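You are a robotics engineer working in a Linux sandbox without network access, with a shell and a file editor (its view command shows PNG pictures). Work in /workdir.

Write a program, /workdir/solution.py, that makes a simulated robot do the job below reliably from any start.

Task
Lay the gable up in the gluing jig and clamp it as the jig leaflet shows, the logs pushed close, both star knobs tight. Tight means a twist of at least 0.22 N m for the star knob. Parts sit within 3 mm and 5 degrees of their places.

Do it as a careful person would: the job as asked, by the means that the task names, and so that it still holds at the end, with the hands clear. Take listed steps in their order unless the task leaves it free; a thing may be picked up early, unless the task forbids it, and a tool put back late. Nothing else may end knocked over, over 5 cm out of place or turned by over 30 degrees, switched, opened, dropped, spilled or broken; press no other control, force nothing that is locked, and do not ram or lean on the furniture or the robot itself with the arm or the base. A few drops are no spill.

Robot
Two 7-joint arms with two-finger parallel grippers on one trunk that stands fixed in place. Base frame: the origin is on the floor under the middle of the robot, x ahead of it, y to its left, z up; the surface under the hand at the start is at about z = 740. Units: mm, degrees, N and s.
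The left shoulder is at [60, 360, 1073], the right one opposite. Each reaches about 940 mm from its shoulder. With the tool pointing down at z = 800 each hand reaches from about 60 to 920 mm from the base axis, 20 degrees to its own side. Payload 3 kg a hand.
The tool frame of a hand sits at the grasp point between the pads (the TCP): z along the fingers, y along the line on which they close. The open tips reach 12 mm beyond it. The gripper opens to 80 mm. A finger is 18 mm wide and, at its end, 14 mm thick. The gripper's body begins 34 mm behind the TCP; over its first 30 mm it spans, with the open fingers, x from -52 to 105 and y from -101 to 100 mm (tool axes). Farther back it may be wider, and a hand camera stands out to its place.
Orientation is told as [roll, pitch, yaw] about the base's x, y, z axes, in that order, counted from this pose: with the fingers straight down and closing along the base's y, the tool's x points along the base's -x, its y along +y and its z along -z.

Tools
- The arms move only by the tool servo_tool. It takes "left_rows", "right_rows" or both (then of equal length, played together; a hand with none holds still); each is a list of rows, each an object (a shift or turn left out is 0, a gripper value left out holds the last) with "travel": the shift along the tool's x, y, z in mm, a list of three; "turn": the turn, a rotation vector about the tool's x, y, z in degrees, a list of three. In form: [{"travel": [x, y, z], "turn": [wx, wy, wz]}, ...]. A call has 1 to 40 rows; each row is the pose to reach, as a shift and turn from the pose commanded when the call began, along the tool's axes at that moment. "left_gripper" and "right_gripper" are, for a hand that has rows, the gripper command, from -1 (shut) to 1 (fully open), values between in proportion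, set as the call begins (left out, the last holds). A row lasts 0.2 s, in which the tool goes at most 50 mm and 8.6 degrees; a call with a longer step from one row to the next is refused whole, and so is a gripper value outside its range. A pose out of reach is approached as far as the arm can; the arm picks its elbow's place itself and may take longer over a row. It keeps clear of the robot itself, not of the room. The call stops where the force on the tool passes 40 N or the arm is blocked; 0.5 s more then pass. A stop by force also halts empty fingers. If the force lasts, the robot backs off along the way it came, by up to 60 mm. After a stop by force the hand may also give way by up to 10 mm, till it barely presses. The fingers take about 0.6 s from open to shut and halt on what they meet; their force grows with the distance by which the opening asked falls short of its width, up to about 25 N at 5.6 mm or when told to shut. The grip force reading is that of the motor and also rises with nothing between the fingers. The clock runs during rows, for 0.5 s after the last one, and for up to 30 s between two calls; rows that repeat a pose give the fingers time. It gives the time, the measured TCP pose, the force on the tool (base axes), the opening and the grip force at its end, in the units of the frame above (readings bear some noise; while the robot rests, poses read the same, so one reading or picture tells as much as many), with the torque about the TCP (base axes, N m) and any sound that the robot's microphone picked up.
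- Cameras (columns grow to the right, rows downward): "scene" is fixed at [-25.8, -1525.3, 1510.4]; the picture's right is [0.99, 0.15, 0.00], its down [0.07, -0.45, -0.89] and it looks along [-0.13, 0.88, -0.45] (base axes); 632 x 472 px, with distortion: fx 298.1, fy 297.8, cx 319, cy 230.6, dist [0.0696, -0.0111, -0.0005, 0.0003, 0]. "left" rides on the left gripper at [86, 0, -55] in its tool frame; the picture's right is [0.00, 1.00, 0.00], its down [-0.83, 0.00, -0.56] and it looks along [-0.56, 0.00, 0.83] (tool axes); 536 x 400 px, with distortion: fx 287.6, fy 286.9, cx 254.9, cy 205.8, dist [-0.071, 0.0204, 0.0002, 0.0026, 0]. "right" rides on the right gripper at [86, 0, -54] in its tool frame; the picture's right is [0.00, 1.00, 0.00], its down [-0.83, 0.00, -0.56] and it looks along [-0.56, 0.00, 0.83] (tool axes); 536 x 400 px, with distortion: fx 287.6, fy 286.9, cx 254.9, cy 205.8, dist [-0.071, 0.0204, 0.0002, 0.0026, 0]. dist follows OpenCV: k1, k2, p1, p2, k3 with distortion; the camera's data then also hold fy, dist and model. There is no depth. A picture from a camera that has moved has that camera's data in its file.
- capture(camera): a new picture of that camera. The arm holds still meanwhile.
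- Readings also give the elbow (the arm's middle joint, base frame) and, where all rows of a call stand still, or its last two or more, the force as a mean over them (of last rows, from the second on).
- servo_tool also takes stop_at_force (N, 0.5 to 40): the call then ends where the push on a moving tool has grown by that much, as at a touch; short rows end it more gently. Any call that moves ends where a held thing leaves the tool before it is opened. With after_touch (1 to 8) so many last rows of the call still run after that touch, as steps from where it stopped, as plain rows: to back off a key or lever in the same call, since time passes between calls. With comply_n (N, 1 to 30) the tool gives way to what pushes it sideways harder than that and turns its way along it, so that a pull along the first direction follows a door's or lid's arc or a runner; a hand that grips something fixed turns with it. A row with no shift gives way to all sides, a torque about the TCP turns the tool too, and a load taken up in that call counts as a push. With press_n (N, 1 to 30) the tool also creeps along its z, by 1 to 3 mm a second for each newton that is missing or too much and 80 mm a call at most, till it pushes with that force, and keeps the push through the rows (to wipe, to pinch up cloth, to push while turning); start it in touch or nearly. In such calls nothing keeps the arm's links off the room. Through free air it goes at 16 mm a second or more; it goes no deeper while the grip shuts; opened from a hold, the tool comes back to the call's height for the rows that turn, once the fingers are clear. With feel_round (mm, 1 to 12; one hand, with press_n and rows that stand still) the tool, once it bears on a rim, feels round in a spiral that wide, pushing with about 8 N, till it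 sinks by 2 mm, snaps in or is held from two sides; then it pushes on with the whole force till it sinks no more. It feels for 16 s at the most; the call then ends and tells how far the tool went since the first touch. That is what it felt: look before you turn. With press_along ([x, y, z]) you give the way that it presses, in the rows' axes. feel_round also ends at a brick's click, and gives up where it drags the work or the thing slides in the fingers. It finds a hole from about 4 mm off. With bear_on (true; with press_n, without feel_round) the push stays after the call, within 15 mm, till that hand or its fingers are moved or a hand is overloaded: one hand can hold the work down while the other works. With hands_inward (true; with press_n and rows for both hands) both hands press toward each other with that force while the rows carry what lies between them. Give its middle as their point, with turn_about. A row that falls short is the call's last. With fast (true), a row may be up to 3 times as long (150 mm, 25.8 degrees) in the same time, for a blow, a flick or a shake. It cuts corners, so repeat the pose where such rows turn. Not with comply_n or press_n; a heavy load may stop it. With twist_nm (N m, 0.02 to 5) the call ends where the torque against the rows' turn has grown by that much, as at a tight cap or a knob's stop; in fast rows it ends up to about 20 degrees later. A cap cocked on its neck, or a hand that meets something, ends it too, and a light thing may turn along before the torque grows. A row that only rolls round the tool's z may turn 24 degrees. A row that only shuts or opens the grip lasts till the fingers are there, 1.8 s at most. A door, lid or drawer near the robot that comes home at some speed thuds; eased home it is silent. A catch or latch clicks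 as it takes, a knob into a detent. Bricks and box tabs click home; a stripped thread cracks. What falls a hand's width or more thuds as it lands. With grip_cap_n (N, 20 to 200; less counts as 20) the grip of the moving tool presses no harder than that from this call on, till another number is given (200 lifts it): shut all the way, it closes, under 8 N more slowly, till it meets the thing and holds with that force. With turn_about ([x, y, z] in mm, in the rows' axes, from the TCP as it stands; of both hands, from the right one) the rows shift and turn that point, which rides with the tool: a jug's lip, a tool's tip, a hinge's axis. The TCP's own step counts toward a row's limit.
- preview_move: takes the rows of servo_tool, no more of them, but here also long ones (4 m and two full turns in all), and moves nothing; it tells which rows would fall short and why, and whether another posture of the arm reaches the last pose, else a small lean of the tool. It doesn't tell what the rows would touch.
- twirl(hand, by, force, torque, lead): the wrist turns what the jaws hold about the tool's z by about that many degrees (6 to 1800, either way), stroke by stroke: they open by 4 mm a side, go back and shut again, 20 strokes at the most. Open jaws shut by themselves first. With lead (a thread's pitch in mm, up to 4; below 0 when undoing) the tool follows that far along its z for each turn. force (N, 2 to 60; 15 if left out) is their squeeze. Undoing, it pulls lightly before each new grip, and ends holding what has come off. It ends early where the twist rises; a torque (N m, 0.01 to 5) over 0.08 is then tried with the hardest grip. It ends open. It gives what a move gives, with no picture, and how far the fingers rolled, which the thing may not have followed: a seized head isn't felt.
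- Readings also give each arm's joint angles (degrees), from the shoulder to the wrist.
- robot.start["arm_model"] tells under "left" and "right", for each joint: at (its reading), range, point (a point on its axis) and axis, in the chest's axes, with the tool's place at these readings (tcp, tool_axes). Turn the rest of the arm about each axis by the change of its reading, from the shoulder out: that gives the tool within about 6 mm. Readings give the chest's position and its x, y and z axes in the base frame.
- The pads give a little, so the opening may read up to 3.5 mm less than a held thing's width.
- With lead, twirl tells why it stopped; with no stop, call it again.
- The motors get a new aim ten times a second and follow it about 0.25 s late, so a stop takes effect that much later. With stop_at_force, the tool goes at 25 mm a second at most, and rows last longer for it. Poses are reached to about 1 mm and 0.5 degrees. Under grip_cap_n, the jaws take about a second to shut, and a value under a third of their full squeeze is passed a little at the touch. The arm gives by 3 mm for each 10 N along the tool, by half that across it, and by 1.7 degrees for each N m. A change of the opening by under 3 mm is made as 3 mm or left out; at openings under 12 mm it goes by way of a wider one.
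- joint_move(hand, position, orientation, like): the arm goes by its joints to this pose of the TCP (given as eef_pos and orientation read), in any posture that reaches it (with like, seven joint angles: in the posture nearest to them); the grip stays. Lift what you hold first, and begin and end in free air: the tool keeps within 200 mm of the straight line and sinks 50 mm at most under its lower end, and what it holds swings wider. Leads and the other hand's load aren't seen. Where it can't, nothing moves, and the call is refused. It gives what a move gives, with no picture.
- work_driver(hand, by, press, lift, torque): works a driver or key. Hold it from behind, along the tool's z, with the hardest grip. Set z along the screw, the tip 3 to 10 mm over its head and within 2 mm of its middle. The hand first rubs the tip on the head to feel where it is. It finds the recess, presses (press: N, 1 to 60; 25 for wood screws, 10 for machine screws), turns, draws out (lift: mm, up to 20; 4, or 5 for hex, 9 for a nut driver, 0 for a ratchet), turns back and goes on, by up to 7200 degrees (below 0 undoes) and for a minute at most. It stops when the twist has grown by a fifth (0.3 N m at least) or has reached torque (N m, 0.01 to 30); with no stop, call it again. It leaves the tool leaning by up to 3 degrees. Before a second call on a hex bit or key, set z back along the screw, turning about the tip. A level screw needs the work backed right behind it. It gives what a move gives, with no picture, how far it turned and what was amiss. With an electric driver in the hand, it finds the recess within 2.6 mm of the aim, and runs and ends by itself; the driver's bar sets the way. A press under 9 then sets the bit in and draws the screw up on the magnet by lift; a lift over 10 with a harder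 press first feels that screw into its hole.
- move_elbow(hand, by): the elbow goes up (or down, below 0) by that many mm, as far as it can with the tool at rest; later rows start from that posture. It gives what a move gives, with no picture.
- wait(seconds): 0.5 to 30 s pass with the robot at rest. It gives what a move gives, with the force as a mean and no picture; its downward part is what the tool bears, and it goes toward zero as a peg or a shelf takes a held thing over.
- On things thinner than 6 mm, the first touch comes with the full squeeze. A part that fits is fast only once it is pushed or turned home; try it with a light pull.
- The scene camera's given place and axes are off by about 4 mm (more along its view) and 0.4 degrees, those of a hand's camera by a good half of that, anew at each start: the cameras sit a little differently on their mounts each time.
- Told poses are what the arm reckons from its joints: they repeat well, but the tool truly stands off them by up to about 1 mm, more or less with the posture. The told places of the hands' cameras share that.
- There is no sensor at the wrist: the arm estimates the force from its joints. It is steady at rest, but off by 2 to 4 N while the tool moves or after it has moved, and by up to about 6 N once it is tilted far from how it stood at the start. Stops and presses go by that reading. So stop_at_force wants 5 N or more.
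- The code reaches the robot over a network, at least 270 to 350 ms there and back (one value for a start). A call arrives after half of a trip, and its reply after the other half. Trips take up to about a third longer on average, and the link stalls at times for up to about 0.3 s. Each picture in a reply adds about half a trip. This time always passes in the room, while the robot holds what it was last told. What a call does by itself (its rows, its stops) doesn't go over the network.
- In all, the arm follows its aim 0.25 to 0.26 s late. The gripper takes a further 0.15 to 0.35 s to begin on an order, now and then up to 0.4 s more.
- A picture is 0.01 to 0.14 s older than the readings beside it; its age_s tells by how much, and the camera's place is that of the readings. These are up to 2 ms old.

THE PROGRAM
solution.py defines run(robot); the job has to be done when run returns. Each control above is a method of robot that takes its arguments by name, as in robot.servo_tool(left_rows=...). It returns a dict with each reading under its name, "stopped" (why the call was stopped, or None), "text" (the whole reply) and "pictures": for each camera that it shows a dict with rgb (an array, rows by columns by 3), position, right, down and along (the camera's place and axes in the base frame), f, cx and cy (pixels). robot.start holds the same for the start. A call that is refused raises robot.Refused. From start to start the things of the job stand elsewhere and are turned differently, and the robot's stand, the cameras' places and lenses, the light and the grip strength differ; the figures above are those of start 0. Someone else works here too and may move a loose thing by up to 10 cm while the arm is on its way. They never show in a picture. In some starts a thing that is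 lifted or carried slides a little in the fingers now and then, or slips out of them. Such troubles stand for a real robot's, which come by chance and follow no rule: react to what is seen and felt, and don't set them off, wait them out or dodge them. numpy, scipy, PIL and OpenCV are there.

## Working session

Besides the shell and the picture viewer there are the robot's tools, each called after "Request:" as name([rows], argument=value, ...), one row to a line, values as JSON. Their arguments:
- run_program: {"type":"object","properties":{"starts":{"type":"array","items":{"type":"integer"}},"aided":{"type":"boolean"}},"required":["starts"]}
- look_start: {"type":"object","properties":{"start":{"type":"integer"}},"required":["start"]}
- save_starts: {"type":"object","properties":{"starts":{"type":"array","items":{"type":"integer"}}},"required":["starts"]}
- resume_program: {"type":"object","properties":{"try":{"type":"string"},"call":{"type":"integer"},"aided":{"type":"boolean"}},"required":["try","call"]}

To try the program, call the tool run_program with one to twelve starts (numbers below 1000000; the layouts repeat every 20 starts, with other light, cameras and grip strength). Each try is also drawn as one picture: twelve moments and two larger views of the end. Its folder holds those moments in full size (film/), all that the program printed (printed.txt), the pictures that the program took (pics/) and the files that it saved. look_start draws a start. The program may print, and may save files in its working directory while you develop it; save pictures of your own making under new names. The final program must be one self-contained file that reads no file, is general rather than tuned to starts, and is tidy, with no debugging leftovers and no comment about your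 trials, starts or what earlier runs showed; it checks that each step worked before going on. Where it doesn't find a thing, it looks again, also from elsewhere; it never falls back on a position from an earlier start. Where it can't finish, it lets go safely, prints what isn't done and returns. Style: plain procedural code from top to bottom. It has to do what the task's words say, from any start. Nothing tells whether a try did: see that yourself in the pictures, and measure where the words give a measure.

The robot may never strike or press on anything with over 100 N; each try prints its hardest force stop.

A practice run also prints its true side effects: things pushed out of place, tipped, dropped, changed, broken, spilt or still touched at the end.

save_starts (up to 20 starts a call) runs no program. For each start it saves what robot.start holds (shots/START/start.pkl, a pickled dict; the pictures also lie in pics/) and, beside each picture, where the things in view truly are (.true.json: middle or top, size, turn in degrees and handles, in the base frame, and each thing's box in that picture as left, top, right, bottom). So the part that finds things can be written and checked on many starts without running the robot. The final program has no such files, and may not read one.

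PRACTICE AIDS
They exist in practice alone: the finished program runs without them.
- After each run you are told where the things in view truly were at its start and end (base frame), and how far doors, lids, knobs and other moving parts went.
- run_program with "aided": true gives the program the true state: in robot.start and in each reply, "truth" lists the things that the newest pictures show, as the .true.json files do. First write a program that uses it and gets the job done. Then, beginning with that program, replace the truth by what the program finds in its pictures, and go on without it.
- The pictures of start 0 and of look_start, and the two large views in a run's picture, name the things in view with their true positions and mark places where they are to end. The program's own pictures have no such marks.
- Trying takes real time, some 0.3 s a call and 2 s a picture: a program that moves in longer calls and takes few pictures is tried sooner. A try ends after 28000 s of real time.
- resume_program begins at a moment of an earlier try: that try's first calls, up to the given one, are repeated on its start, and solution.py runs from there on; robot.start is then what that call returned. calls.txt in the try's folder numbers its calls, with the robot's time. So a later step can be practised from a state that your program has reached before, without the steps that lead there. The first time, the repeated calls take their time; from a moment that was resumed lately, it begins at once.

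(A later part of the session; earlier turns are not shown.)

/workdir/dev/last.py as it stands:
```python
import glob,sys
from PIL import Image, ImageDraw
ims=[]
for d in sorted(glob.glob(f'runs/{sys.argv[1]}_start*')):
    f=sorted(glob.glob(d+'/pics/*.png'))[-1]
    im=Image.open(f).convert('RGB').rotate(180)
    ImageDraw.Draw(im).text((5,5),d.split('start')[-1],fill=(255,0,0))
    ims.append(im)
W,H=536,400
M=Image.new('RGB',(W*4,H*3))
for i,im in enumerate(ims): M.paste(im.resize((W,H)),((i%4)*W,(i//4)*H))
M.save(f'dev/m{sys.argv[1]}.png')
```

View /workdir/dev/m051.png

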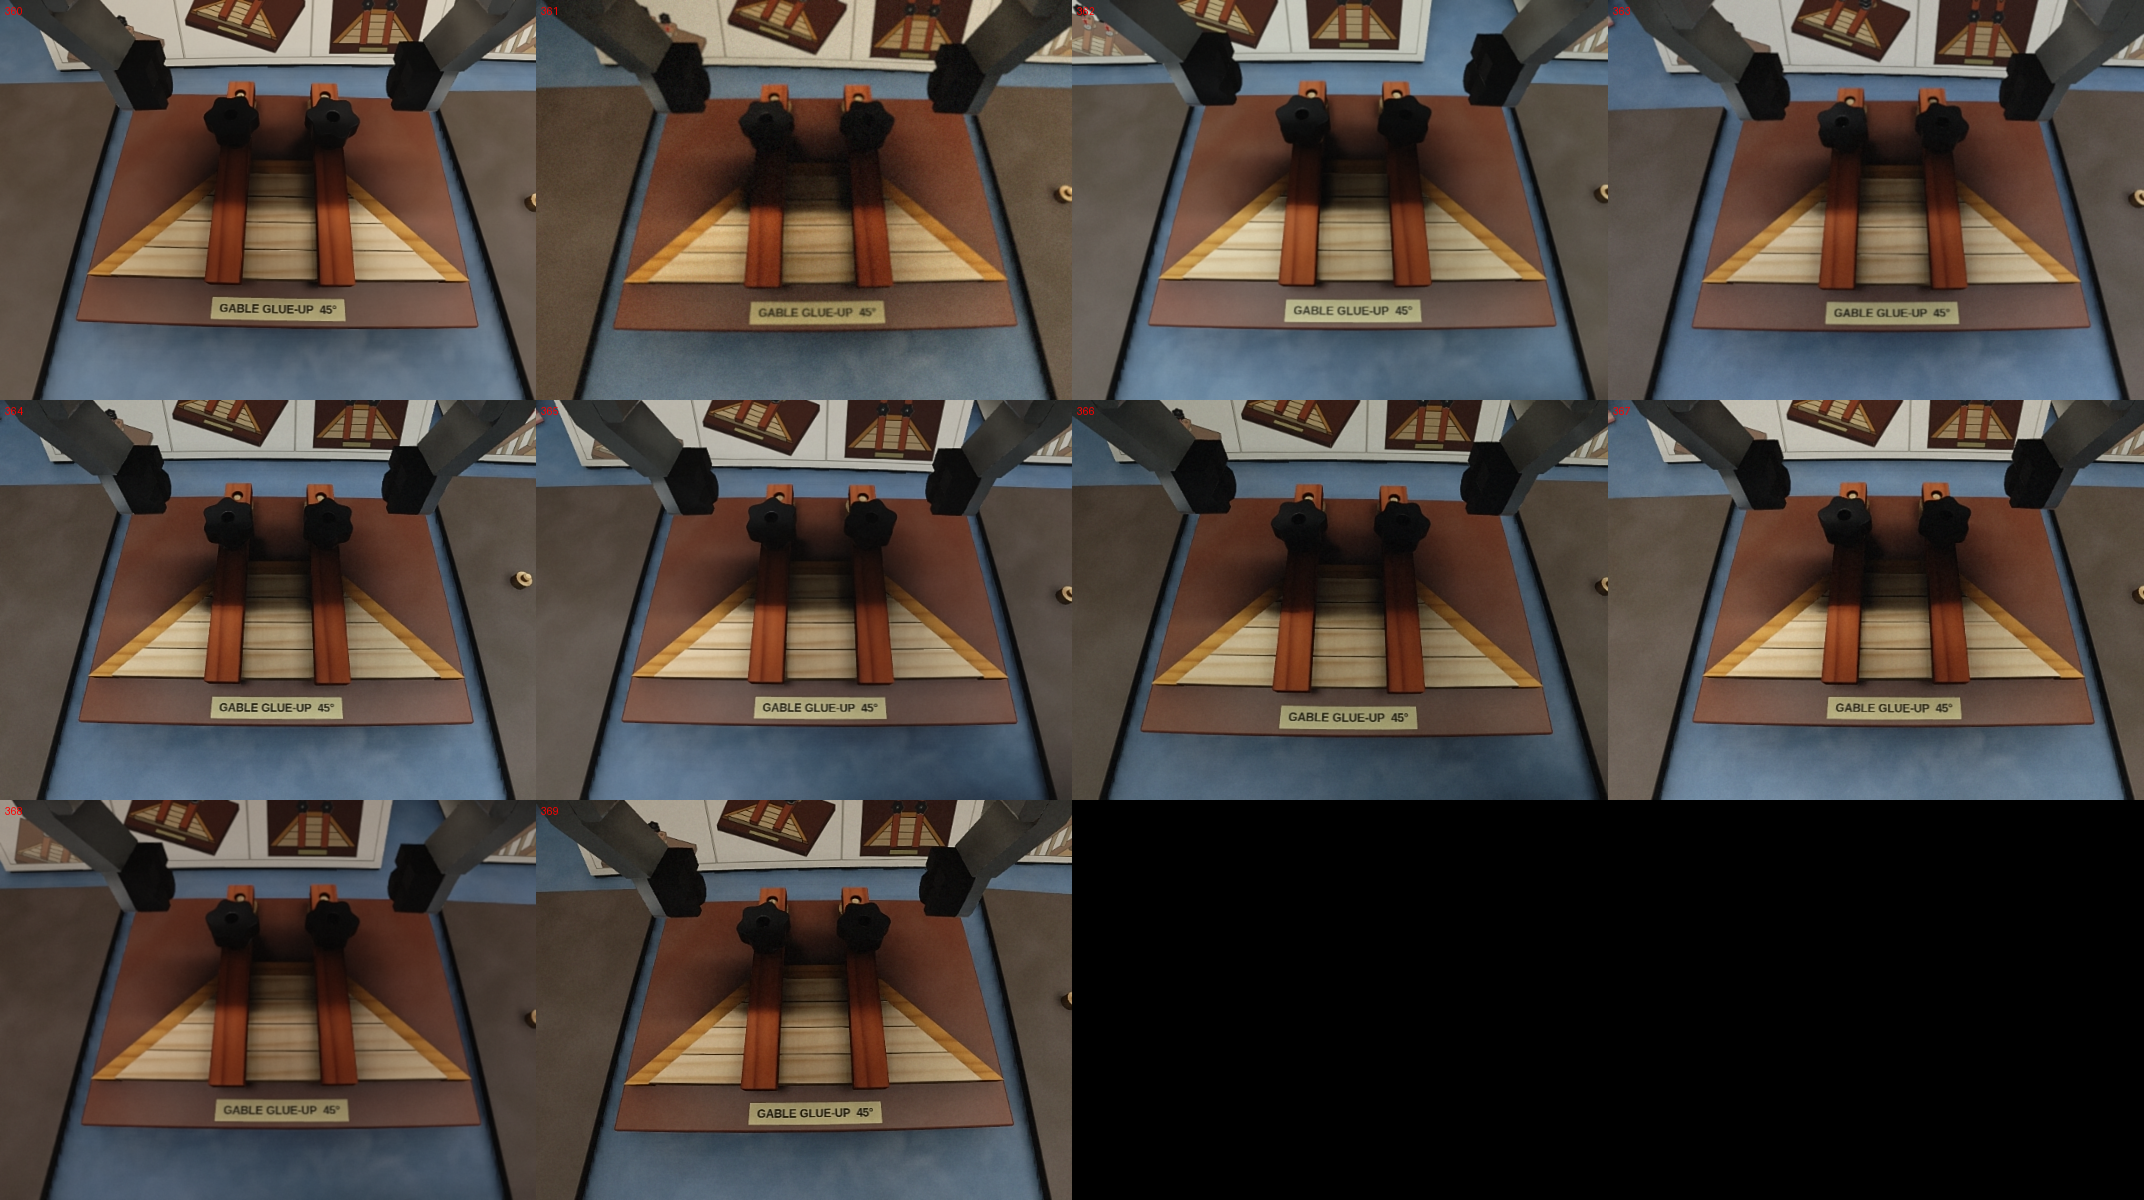

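Request:
run_program(starts=[370,371,372,373,374,375,376,377,378,379])

```text
start 370: the program ran to its end; ended at 925 s after 248 calls; force stops 0; side effects: none; picture: runs/052_start370/film.png
truly, at the start (base frame, mm): eaves mitered log middle [625.0, 321.0, 756.0], turned -90.0 degrees; lower mitered log middle [453.0, 321.0, 756.0], turned -117.0 degrees; upper mitered log middle [683.0, 248.0, 756.0], turned 79.0 degrees; peak mitered log middle [560.0, 329.0, 756.0], turned -90.0 degrees; heel spacer middle [499.0, -373.0, 756.0], turned -130.0 degrees; clamping bar middle [463.0, -252.0, 755.0], turned -90.0 degrees; thick washer middle [622.0, -191.0, 758.0], turned -91.0 degrees; heel spacer middle [694.0, -434.0, 753.0], turned 43.0 degrees; clamping bar middle [556.0, -328.0, 755.0], turned -89.0 degrees; thick washer middle [621.0, -261.0, 758.0], turned -91.0 degrees; star knob middle [731.0, -218.0, 759.0], turned -177.0 degrees; star knob middle [565.0, -206.0, 759.0], turned -8.0 degrees; gable stock board middle [600.0, 325.0, 744.0], turned -90.0 degrees; clamp board middle [601.0, -280.0, 751.0], turned -91.0 degrees; gluing jig middle [620.0, 20.0, 771.0], turned -90.0 degrees; bed leaflet middle [889.0, -400.0, 873.0], turned -90.0 degrees
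truly, at the end (base frame, mm): eaves mitered log middle [558.0, 20.0, 768.0], turned -90.0 degrees; lower mitered log middle [578.0, 20.0, 768.0], turned -90.0 degrees; upper mitered log middle [598.0, 20.0, 768.0], turned -90.0 degrees; peak mitered log middle [617.0, 19.0, 768.0], turned -90.0 degrees; clamping bar middle [626.0, 54.0, 781.0], turned 0.0 degrees; thick washer middle [652.0, -16.0, 789.0], turned -76.0 degrees; clamping bar middle [626.0, -16.0, 781.0], turned 0.0 degrees; star knob middle [652.0, -16.0, 801.0], turned 158.0 degrees; star knob middle [652.0, 54.0, 801.0], turned -34.0 degrees
truly, parts that move: gift box left lid wing turns from 90 (shut) to 0 (open) degrees: 0 at the start, 0 to 0 on the way, 0 at the end; gift box left back ear turns from 90 (shut) to 0 (open) degrees: 0 at the start, 0 to 0 on the way, 0 at the end; gift box left side turns from 90 (shut) to 0 (open) degrees: 0 at the start, 0 to 0 on the way, 0 at the end; gift box left front ear turns from 90 (shut) to 0 (open) degrees: -0 at the start, -0 to -0 on the way, -0 at the end
The gable is laid up and clamped.

start 371: the program ran to its end; ended at 923 s after 260 calls; force stops 0; side effects: none; picture: runs/052_start371/film.png
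truly, at the start (base frame, mm): eaves mitered log middle [575.0, 271.0, 756.0], turned -90.0 degrees; lower mitered log middle [446.0, 381.0, 756.0], turned -70.0 degrees; upper mitered log middle [640.0, 263.0, 756.0], turned -90.0 degrees; peak mitered log middle [401.0, 199.0, 756.0], turned 166.0 degrees; heel spacer middle [625.0, -436.0, 756.0], turned -58.0 degrees; thick washer middle [570.0, -245.0, 758.0], turned -90.0 degrees; heel spacer middle [545.0, -477.0, 756.0], turned 150.0 degrees; clamping bar middle [500.0, -315.0, 755.0], turned -90.0 degrees; thick washer middle [570.0, -315.0, 758.0], turned -90.0 degrees; star knob middle [643.0, -372.0, 759.0], turned -177.0 degrees; star knob middle [447.0, -340.0, 759.0], turned -99.0 degrees; clamp board middle [550.0, -335.0, 751.0], turned -90.0 degrees; jig leaflet middle [818.0, 15.0, 873.0], turned -89.0 degrees; gluing jig middle [570.0, -30.0, 771.0], turned -90.0 degrees; gable stock board middle [550.0, 275.0, 744.0], turned -90.0 degrees; doll blanket middle [844.0, 425.0, 761.0], its own corners [[813.0, 425.0, 741.0], [821.0, 327.0, 742.0], [859.0, 358.0, 753.0], [948.0, 543.0, 750.0]], 29% lying open
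truly, at the end (base frame, mm): eaves mitered log middle [509.0, -30.0, 768.0], turned -90.0 degrees; lower mitered log middle [528.0, -30.0, 768.0], turned -90.0 degrees; upper mitered log middle [548.0, -30.0, 768.0], turned -90.0 degrees; peak mitered log middle [568.0, -30.0, 768.0], turned -90.0 degrees; clamping bar middle [576.0, -65.0, 781.0], turned 1.0 degrees; thick washer middle [603.0, -66.0, 789.0], turned -75.0 degrees; clamping bar middle [576.0, 5.0, 781.0], turned 0.0 degrees; star knob middle [603.0, 5.0, 801.0], turned 171.0 degrees; star knob middle [603.0, -65.0, 801.0], turned -143.0 degrees
Setback: the knob is no longer where it was
The gable is laid up and clamped.

start 372: the program ran to its end; ended at 951 s after 263 calls; force stops 0; side effects: none; picture: runs/052_start372/film.png
truly, at the start (base frame, mm): eaves mitered log middle [631.0, 354.0, 756.0], turned -98.0 degrees; lower mitered log middle [491.0, 398.0, 756.0], turned -92.0 degrees; upper mitered log middle [684.0, 366.0, 756.0], turned -92.0 degrees; peak mitered log middle [726.0, 285.0, 756.0], turned 89.0 degrees; heel spacer middle [494.0, -302.0, 756.0], turned -166.0 degrees; clamping bar middle [492.0, -172.0, 755.0], turned -86.0 degrees; thick washer middle [620.0, -145.0, 758.0], turned -90.0 degrees; heel spacer middle [719.0, -185.0, 756.0], turned -106.0 degrees; clamping bar middle [435.0, -294.0, 746.0], turned -89.0 degrees; thick washer middle [620.0, -215.0, 758.0], turned -90.0 degrees; star knob middle [745.0, -344.0, 759.0], turned 33.0 degrees; star knob middle [632.0, -392.0, 751.0], turned -90.0 degrees; gable stock board middle [595.0, 382.0, 744.0], turned -92.0 degrees; clamp board middle [600.0, -235.0, 751.0], turned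 -90.0 degrees; gluing jig middle [620.0, 70.0, 771.0], turned -90.0 degrees
truly, at the end (base frame, mm): eaves mitered log middle [558.0, 69.0, 768.0], turned -90.0 degrees; lower mitered log middle [578.0, 69.0, 768.0], turned -90.0 degrees; upper mitered log middle [597.0, 69.0, 768.0], turned -90.0 degrees; peak mitered log middle [617.0, 69.0, 768.0], turned -90.0 degrees; heel spacer middle [694.0, 103.0, 768.0], turned -136.0 degrees; clamping bar middle [626.0, 103.0, 781.0], turned 0.0 degrees; thick washer middle [652.0, 33.0, 789.0], turned -75.0 degrees; heel spacer middle [694.0, 34.0, 768.0], turned -92.0 degrees; clamping bar middle [627.0, 34.0, 781.0], turned 0.0 degrees
The gable is laid up and clamped.

start 373: the program ran to its end; ended at 930 s after 271 calls; force stops 0; side effects: none; picture: runs/052_start373/film.png
truly, at the start (base frame, mm): eaves mitered log middle [525.0, 271.0, 756.0], turned -90.0 degrees; lower mitered log middle [420.0, 358.0, 756.0], turned -92.0 degrees; upper mitered log middle [590.0, 263.0, 756.0], turned -90.0 degrees; peak mitered log middle [342.0, 232.0, 755.0], turned -114.0 degrees; heel spacer middle [567.0, -304.0, 756.0], turned -168.0 degrees; clamping bar middle [351.0, -265.0, 755.0], turned 60.0 degrees; thick washer middle [521.0, -247.0, 758.0], turned -90.0 degrees; heel spacer middle [624.0, -315.0, 756.0], turned 175.0 degrees; clamping bar middle [441.0, -287.0, 755.0], turned 83.0 degrees; thick washer middle [521.0, -317.0, 758.0], turned -90.0 degrees; star knob middle [648.0, -448.0, 759.0], turned -63.0 degrees; star knob middle [573.0, -415.0, 759.0], turned 38.0 degrees; gable stock board middle [500.0, 275.0, 744.0], turned -90.0 degrees; clamp board middle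 [501.0, -337.0, 751.0], turned -90.0 degrees; gluing jig middle [520.0, -30.0, 771.0], turned -90.0 degrees; jig leaflet middle [785.0, 20.0, 873.0], turned -90.0 degrees
truly, at the end (base frame, mm): eaves mitered log middle [460.0, -30.0, 768.0], turned -90.0 degrees; lower mitered log middle [479.0, -30.0, 768.0], turned -90.0 degrees; upper mitered log middle [499.0, -30.0, 768.0], turned -90.0 degrees; peak mitered log middle [518.0, -30.0, 768.0], turned -90.0 degrees; heel spacer middle [595.0, 5.0, 768.0], turned -135.0 degrees; clamping bar middle [528.0, -65.0, 781.0], turned 0.0 degrees; thick washer middle [554.0, -65.0, 789.0], turned -75.0 degrees; heel spacer middle [596.0, -65.0, 768.0], turned -154.0 degrees; clamping bar middle [527.0, 5.0, 781.0], turned 0.0 degrees; star knob middle [554.0, -65.0, 801.0], turned -70.0 degrees; star knob middle [554.0, 5.0, 801.0], turned 37.0 degrees
The gable is laid up and clamped.

start 374: the program ran to its end; ended at 995 s after 303 calls; force stops 0; side effects: none; picture: runs/052_start374/film.png
truly, at the start (base frame, mm): eaves mitered log middle [500.0, 418.0, 756.0], turned 93.0 degrees; lower mitered log middle [377.0, 393.0, 756.0], turned -76.0 degrees; upper mitered log middle [451.0, 352.0, 756.0], turned -97.0 degrees; peak mitered log middle [673.0, 448.0, 751.0], turned 70.0 degrees; clamping bar middle [406.0, -170.0, 755.0], turned -90.0 degrees; thick washer middle [536.0, -100.0, 758.0], turned -90.0 degrees; heel spacer middle [602.0, -298.0, 756.0], turned -142.0 degrees; clamping bar middle [490.0, -255.0, 755.0], turned 86.0 degrees; thick washer middle [536.0, -170.0, 758.0], turned -90.0 degrees; star knob middle [587.0, -152.0, 759.0], turned -126.0 degrees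; star knob middle [472.0, -125.0, 759.0], turned -23.0 degrees; gable stock board middle [500.0, 425.0, 744.0], turned -90.0 degrees; bed leaflet middle [789.0, -300.0, 873.0], turned -90.0 degrees; clamp board middle [516.0, -190.0, 751.0], turned -90.0 degrees; gluing jig middle [520.0, 120.0, 771.0], turned -90.0 degrees; jig leaflet middle [785.0, 170.0, 873.0], turned -90.0 degrees
truly, at the end (base frame, mm): eaves mitered log middle [458.0, 119.0, 768.0], turned -90.0 degrees; lower mitered log middle [478.0, 120.0, 768.0], turned -90.0 degrees; upper mitered log middle [497.0, 119.0, 768.0], turned -90.0 degrees; peak mitered log middle [517.0, 119.0, 768.0], turned -90.0 degrees; heel spacer middle [593.0, 84.0, 768.0], turned 0.0 degrees; clamping bar middle [525.0, 84.0, 781.0], turned 0.0 degrees; thick washer middle [552.0, 83.0, 789.0], turned -91.0 degrees; heel spacer middle [594.0, 153.0, 768.0], turned -119.0 degrees; clamping bar middle [526.0, 154.0, 781.0], turned -1.0 degrees; star knob middle [552.0, 154.0, 801.0], turned -152.0 degrees; star knob middle [552.0, 84.0, 801.0], turned -66.0 degrees
truly, parts that move: gift box lid turns from 90 (shut) to 0 (open) degrees: 0 at the start, 0 to 0 on the way, 0 at the end; gift box left side turns from 90 (shut) to 0 (open) degrees: 0 at the start, 0 to 0 on the way, 0 at the end; gift box left back ear turns from 90 (shut) to 0 (open) degrees: 0 at the start, 0 to 0 on the way, 0 at the end; gift box left lid wing turns from 90 (shut) to 0 (open) degrees: 0 at the start, 0 to 0 on the way, 0 at the end; gift box left front ear turns from 90 (shut) to 0 (open) degrees: -0 at the start, -0 to -0 on the way, -0 at the end
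Setback: the peak log had to be drawn clear first
Setback: the bar is no longer where it was
The gable is laid up and clamped.

start 375: the program ran to its end; ended at 933 s after 263 calls; force stops 0; side effects: none; picture: runs/052_start375/film.png
truly, at the start (base frame, mm): eaves mitered log middle [475.0, 221.0, 756.0], turned -90.0 degrees; upper mitered log middle [540.0, 213.0, 756.0], turned -90.0 degrees; peak mitered log middle [396.0, 276.0, 756.0], turned -37.0 degrees; heel spacer middle [589.0, -411.0, 756.0], turned 78.0 degrees; clamping bar middle [352.0, -389.0, 755.0], turned 92.0 degrees; thick washer middle [459.0, -295.0, 758.0], turned -87.0 degrees; heel spacer middle [538.0, -410.0, 756.0], turned -39.0 degrees; clamping bar middle [393.0, -369.0, 755.0], turned -87.0 degrees; thick washer middle [463.0, -365.0, 758.0], turned -87.0 degrees; star knob middle [474.0, -422.0, 759.0], turned 176.0 degrees; star knob middle [589.0, -467.0, 759.0], turned 158.0 degrees; gable stock board middle [450.0, 225.0, 744.0], turned -90.0 degrees; clamp board middle [444.0, -386.0, 751.0], turned -87.0 degrees; jig leaflet middle [729.0, -47.0, 873.0], turned -91.0 degrees; bed leaflet middle [739.0, -500.0, 873.0], turned -90.0 degrees; gluing jig middle [470.0, -80.0, 771.0], turned -90.0 degrees
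truly, at the end (base frame, mm): eaves mitered log middle [410.0, -80.0, 768.0], turned -90.0 degrees; lower mitered log middle [429.0, -80.0, 768.0], turned -90.0 degrees; upper mitered log middle [449.0, -80.0, 768.0], turned -90.0 degrees; peak mitered log middle [468.0, -80.0, 768.0], turned -90.0 degrees; clamping bar middle [477.0, -115.0, 781.0], turned 0.0 degrees; thick washer middle [503.0, -116.0, 789.0], turned -73.0 degrees; clamping bar middle [477.0, -45.0, 781.0], turned 0.0 degrees; star knob middle [504.0, -45.0, 801.0], turned 169.0 degrees; star knob middle [503.0, -115.0, 801.0], turned 155.0 degrees
The gable is laid up and clamped.

start 376: the program ran to its end; ended at 1007 s after 296 calls; force stops 0; side effects: none; picture: runs/052_start376/film.png
truly, at the start (base frame, mm): eaves mitered log middle [625.0, 271.0, 756.0], turned -90.0 degrees; lower mitered log middle [495.0, 287.0, 756.0], turned -90.0 degrees; upper mitered log middle [690.0, 263.0, 756.0], turned -90.0 degrees; peak mitered log middle [417.0, 277.0, 750.0], turned -108.0 degrees; heel spacer middle [640.0, -401.0, 756.0], turned 98.0 degrees; clamping bar middle [486.0, -281.0, 755.0], turned 92.0 degrees; thick washer middle [626.0, -253.0, 758.0], turned -92.0 degrees; heel spacer middle [689.0, -473.0, 756.0], turned -118.0 degrees; clamping bar middle [552.0, -439.0, 755.0], turned 107.0 degrees; thick washer middle [624.0, -323.0, 758.0], turned -92.0 degrees; star knob middle [691.0, -269.0, 759.0], turned -116.0 degrees; star knob middle [742.0, -413.0, 759.0], turned 40.0 degrees; clamp board middle [603.0, -342.0, 751.0], turned -92.0 degrees; gable stock board middle [600.0, 275.0, 744.0], turned -90.0 degrees; jig leaflet middle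 [885.0, 20.0, 873.0], turned -90.0 degrees; gluing jig middle [620.0, -30.0, 771.0], turned -90.0 degrees
truly, at the end (base frame, mm): eaves mitered log middle [559.0, -30.0, 768.0], turned -90.0 degrees; lower mitered log middle [579.0, -30.0, 768.0], turned -90.0 degrees; upper mitered log middle [598.0, -30.0, 768.0], turned -90.0 degrees; peak mitered log middle [618.0, -30.0, 768.0], turned -90.0 degrees; clamping bar middle [627.0, -65.0, 781.0], turned 1.0 degrees; thick washer middle [653.0, -65.0, 789.0], turned -132.0 degrees; clamping bar middle [628.0, 5.0, 781.0], turned 0.0 degrees; star knob middle [653.0, 5.0, 801.0], turned -139.0 degrees; star knob middle [653.0, -65.0, 801.0], turned 10.0 degrees
truly, parts that move: gift box left lid wing turns from 90 (shut) to 0 (open) degrees: 0 at the start, 0 to 0 on the way, 0 at the end; gift box lid turns from 90 (shut) to 0 (open) degrees: 0 at the start, 0 to 0 on the way, 0 at the end; gift box left side turns from 90 (shut) to 0 (open) degrees: 0 at the start, 0 to 0 on the way, 0 at the end; gift box left back ear turns from 90 (shut) to 0 (open) degrees: 0 at the start, 0 to 0 on the way, 0 at the end; gift box left front ear turns from 90 (shut) to 0 (open) degrees: -0 at the start, -0 to -0 on the way, -0 at the end; gift box inner wall turns from 90 (shut) to 0 (open) degrees: -0 at the start, -0 to -0 on the way, -0 at the end; gift box front wall turns from 90 (shut) to 0 (open) degrees: -0 at the start, -0 to -0 on the way, -0 at the end
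Setback: the bar slipped out of the fingers
The gable is laid up and clamped.

start 377: the program ran to its end; ended at 938 s after 267 calls; force stops 0; side effects: none; picture: runs/052_start377/film.png
truly, at the start (base frame, mm): eaves mitered log middle [677.0, 273.0, 756.0], turned -94.0 degrees; lower mitered log middle [509.0, 326.0, 756.0], turned -87.0 degrees; upper mitered log middle [741.0, 261.0, 756.0], turned -94.0 degrees; peak mitered log middle [595.0, 354.0, 756.0], turned -120.0 degrees; heel spacer middle [494.0, -392.0, 753.0], turned -179.0 degrees; clamping bar middle [523.0, -277.0, 755.0], turned 116.0 degrees; thick washer middle [671.0, -251.0, 758.0], turned -90.0 degrees; heel spacer middle [734.0, -440.0, 756.0], turned -42.0 degrees; clamping bar middle [601.0, -321.0, 755.0], turned -90.0 degrees; thick washer middle [671.0, -321.0, 758.0], turned -90.0 degrees; star knob middle [679.0, -386.0, 759.0], turned -104.0 degrees; star knob middle [782.0, -336.0, 759.0], turned -27.0 degrees; gable stock board middle [652.0, 279.0, 744.0], turned -94.0 degrees; clamp board middle [651.0, -341.0, 751.0], turned -90.0 degrees; gluing jig middle [670.0, -30.0, 771.0], turned -90.0 degrees; jig leaflet middle [935.0, 20.0, 873.0], turned -90.0 degrees
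truly, at the end (base frame, mm): eaves mitered log middle [610.0, -30.0, 768.0], turned -90.0 degrees; lower mitered log middle [629.0, -30.0, 768.0], turned -90.0 degrees; upper mitered log middle [649.0, -30.0, 768.0], turned -90.0 degrees; peak mitered log middle [668.0, -30.0, 768.0], turned -90.0 degrees; clamping bar middle [678.0, -66.0, 781.0], turned 0.0 degrees; thick washer middle [703.0, -65.0, 789.0], turned -90.0 degrees; clamping bar middle [677.0, 5.0, 781.0], turned 0.0 degrees; star knob middle [703.0, -65.0, 801.0], turned -110.0 degrees; star knob middle [704.0, 5.0, 801.0], turned -49.0 degrees
truly, parts that move: gift box left lid wing turns from 90 (shut) to 0 (open) degrees: 0 at the start, 0 to 0 on the way, 0 at the end; gift box lid turns from 90 (shut) to 0 (open) degrees: 0 at the start, 0 to 0 on the way, 0 at the end
Setback: the peak log is no longer where it was
The gable is laid up and clamped.

start 378: the program ran to its end; ended at 951 s after 263 calls; force stops 0; side effects: none; picture: runs/052_start378/film.png
truly, at the start (base frame, mm): eaves mitered log middle [617.0, 323.0, 756.0], turned -91.0 degrees; lower mitered log middle [480.0, 381.0, 756.0], turned 83.0 degrees; upper mitered log middle [670.0, 278.0, 756.0], turned 95.0 degrees; peak mitered log middle [532.0, 373.0, 756.0], turned 92.0 degrees; heel spacer middle [521.0, -377.0, 756.0], turned 129.0 degrees; clamping bar middle [490.0, -265.0, 755.0], turned -90.0 degrees; thick washer middle [620.0, -195.0, 758.0], turned -90.0 degrees; heel spacer middle [627.0, -439.0, 752.0], turned 84.0 degrees; clamping bar middle [550.0, -265.0, 755.0], turned -90.0 degrees; thick washer middle [620.0, -265.0, 758.0], turned -90.0 degrees; star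 knob middle [671.0, -380.0, 759.0], turned -76.0 degrees; star knob middle [668.0, -270.0, 759.0], turned 4.0 degrees; gable stock board middle [592.0, 328.0, 744.0], turned -91.0 degrees; clamp board middle [600.0, -285.0, 751.0], turned -90.0 degrees; bed leaflet middle [889.0, -400.0, 873.0], turned -90.0 degrees; gluing jig middle [620.0, 20.0, 771.0], turned -90.0 degrees
truly, at the end (base frame, mm): eaves mitered log middle [559.0, 20.0, 768.0], turned -90.0 degrees; lower mitered log middle [578.0, 20.0, 768.0], turned -90.0 degrees; upper mitered log middle [598.0, 20.0, 768.0], turned -90.0 degrees; peak mitered log middle [618.0, 19.0, 768.0], turned -90.0 degrees; thick washer middle [652.0, -15.0, 789.0], turned -75.0 degrees; clamping bar middle [627.0, -16.0, 781.0], turned 0.0 degrees; star knob middle [653.0, -15.0, 801.0], turned -85.0 degrees
truly, parts that move: gift box left lid wing turns from 90 (shut) to 0 (open) degrees: 0 at the start, 0 to 0 on the way, 0 at the end; gift box left front ear turns from 90 (shut) to 0 (open) degrees: -0 at the start, -0 to -0 on the way, -0 at the end
Setback: the spacer is no longer where it was
The gable is laid up and clamped.

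start 379: the program ran to its end; ended at 1065 s after 299 calls; force stops 0; side effects: none; picture: runs/052_start379/film.png
truly, at the start (base frame, mm): eaves mitered log middle [525.0, 321.0, 756.0], turned -90.0 degrees; lower mitered log middle [353.0, 288.0, 756.0], turned -90.0 degrees; upper mitered log middle [564.0, 303.0, 756.0], turned 85.0 degrees; peak mitered log middle [645.0, 380.0, 756.0], turned 123.0 degrees; heel spacer middle [415.0, -381.0, 756.0], turned 126.0 degrees; clamping bar middle [512.0, -391.0, 755.0], turned 77.0 degrees; thick washer middle [520.0, -195.0, 758.0], turned -90.0 degrees; heel spacer middle [657.0, -286.0, 753.0], turned 90.0 degrees; clamping bar middle [450.0, -265.0, 755.0], turned -90.0 degrees; thick washer middle [520.0, -265.0, 758.0], turned -90.0 degrees; star knob middle [629.0, -234.0, 759.0], turned -38.0 degrees; star knob middle [327.0, -335.0, 750.0], turned 128.0 degrees; gable stock board middle [500.0, 325.0, 744.0], turned -90.0 degrees; clamp board middle [500.0, -285.0, 751.0], turned -90.0 degrees; gluing jig middle [520.0, 20.0, 771.0], turned -90.0 degrees; jig leaflet middle [772.0, 78.0, 873.0], turned -92.0 degrees
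truly, at the end (base frame, mm): eaves mitered log middle [458.0, 21.0, 768.0], turned -90.0 degrees; lower mitered log middle [478.0, 20.0, 768.0], turned -90.0 degrees; upper mitered log middle [497.0, 21.0, 768.0], turned -90.0 degrees; peak mitered log middle [517.0, 21.0, 768.0], turned -90.0 degrees; clamping bar middle [526.0, 56.0, 781.0], turned 0.0 degrees; thick washer middle [552.0, -14.0, 789.0], turned -74.0 degrees; heel spacer middle [594.0, -13.0, 768.0], turned -117.0 degrees; clamping bar middle [526.0, -14.0, 781.0], turned 1.0 degrees; thick washer middle [552.0, 56.0, 789.0], turned -75.0 degrees; star knob middle [552.0, -14.0, 801.0], turned 141.0 degrees; star knob middle [552.0, 56.0, 801.0], turned 122.0 degrees
Setback: the knob slipped out of the fingers
The gable is laid up and clamped.
```

```bash
cd /workdir; md5sum solution.py dev/final_v9.py; python dev/last.py 052; grep -nE "open\(|truth|pickle|debug|start [0-9]" solution.py; python -m pyflakes solution.py 2>&1 | head; grep -h Setback runs/05[12]_start*/printed.txt | sort | uniq -c
```

```text
1232428a2e1f503a9796f568def56803  solution.py
1232428a2e1f503a9796f568def56803  dev/final_v9.py
python3.13: No module named pyflakes
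      1 Setback: the bar is no longer where it was
      1 Setback: the bar slipped out of the fingers
      1 Setback: the knob is no longer where it was
      1 Setback: the knob slipped out of the fingers
      1 Setback: the lower log slipped out of the fingers
      1 Setback: the peak log had to be drawn clear first
      1 Setback: the peak log is no longer where it was
      2 Setback: the spacer is no longer where it was
      1 Setback: the upper log slipped out of the fingers
```

View /workdir/dev/m052.png

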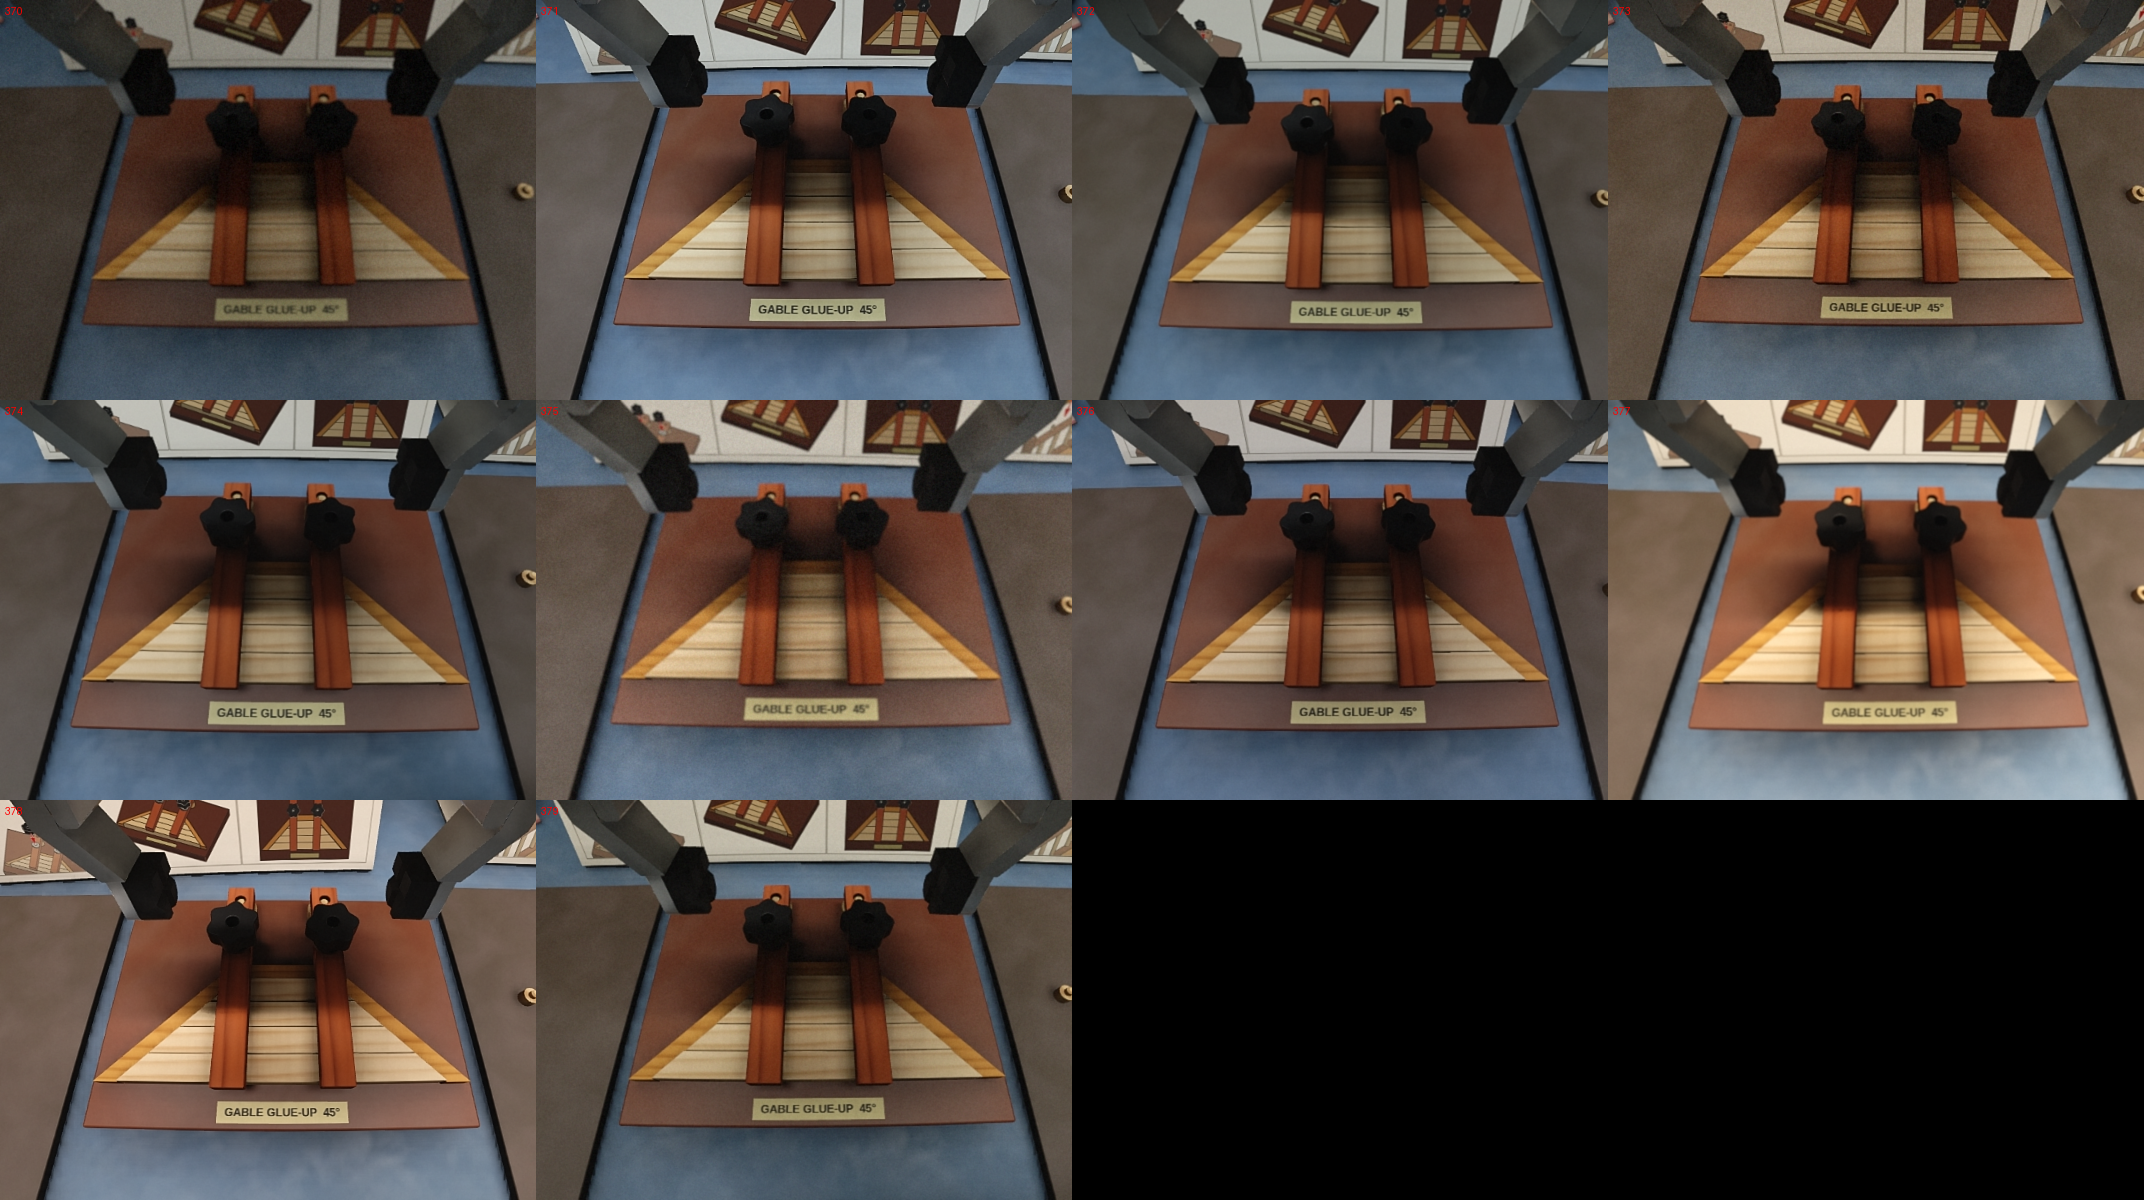

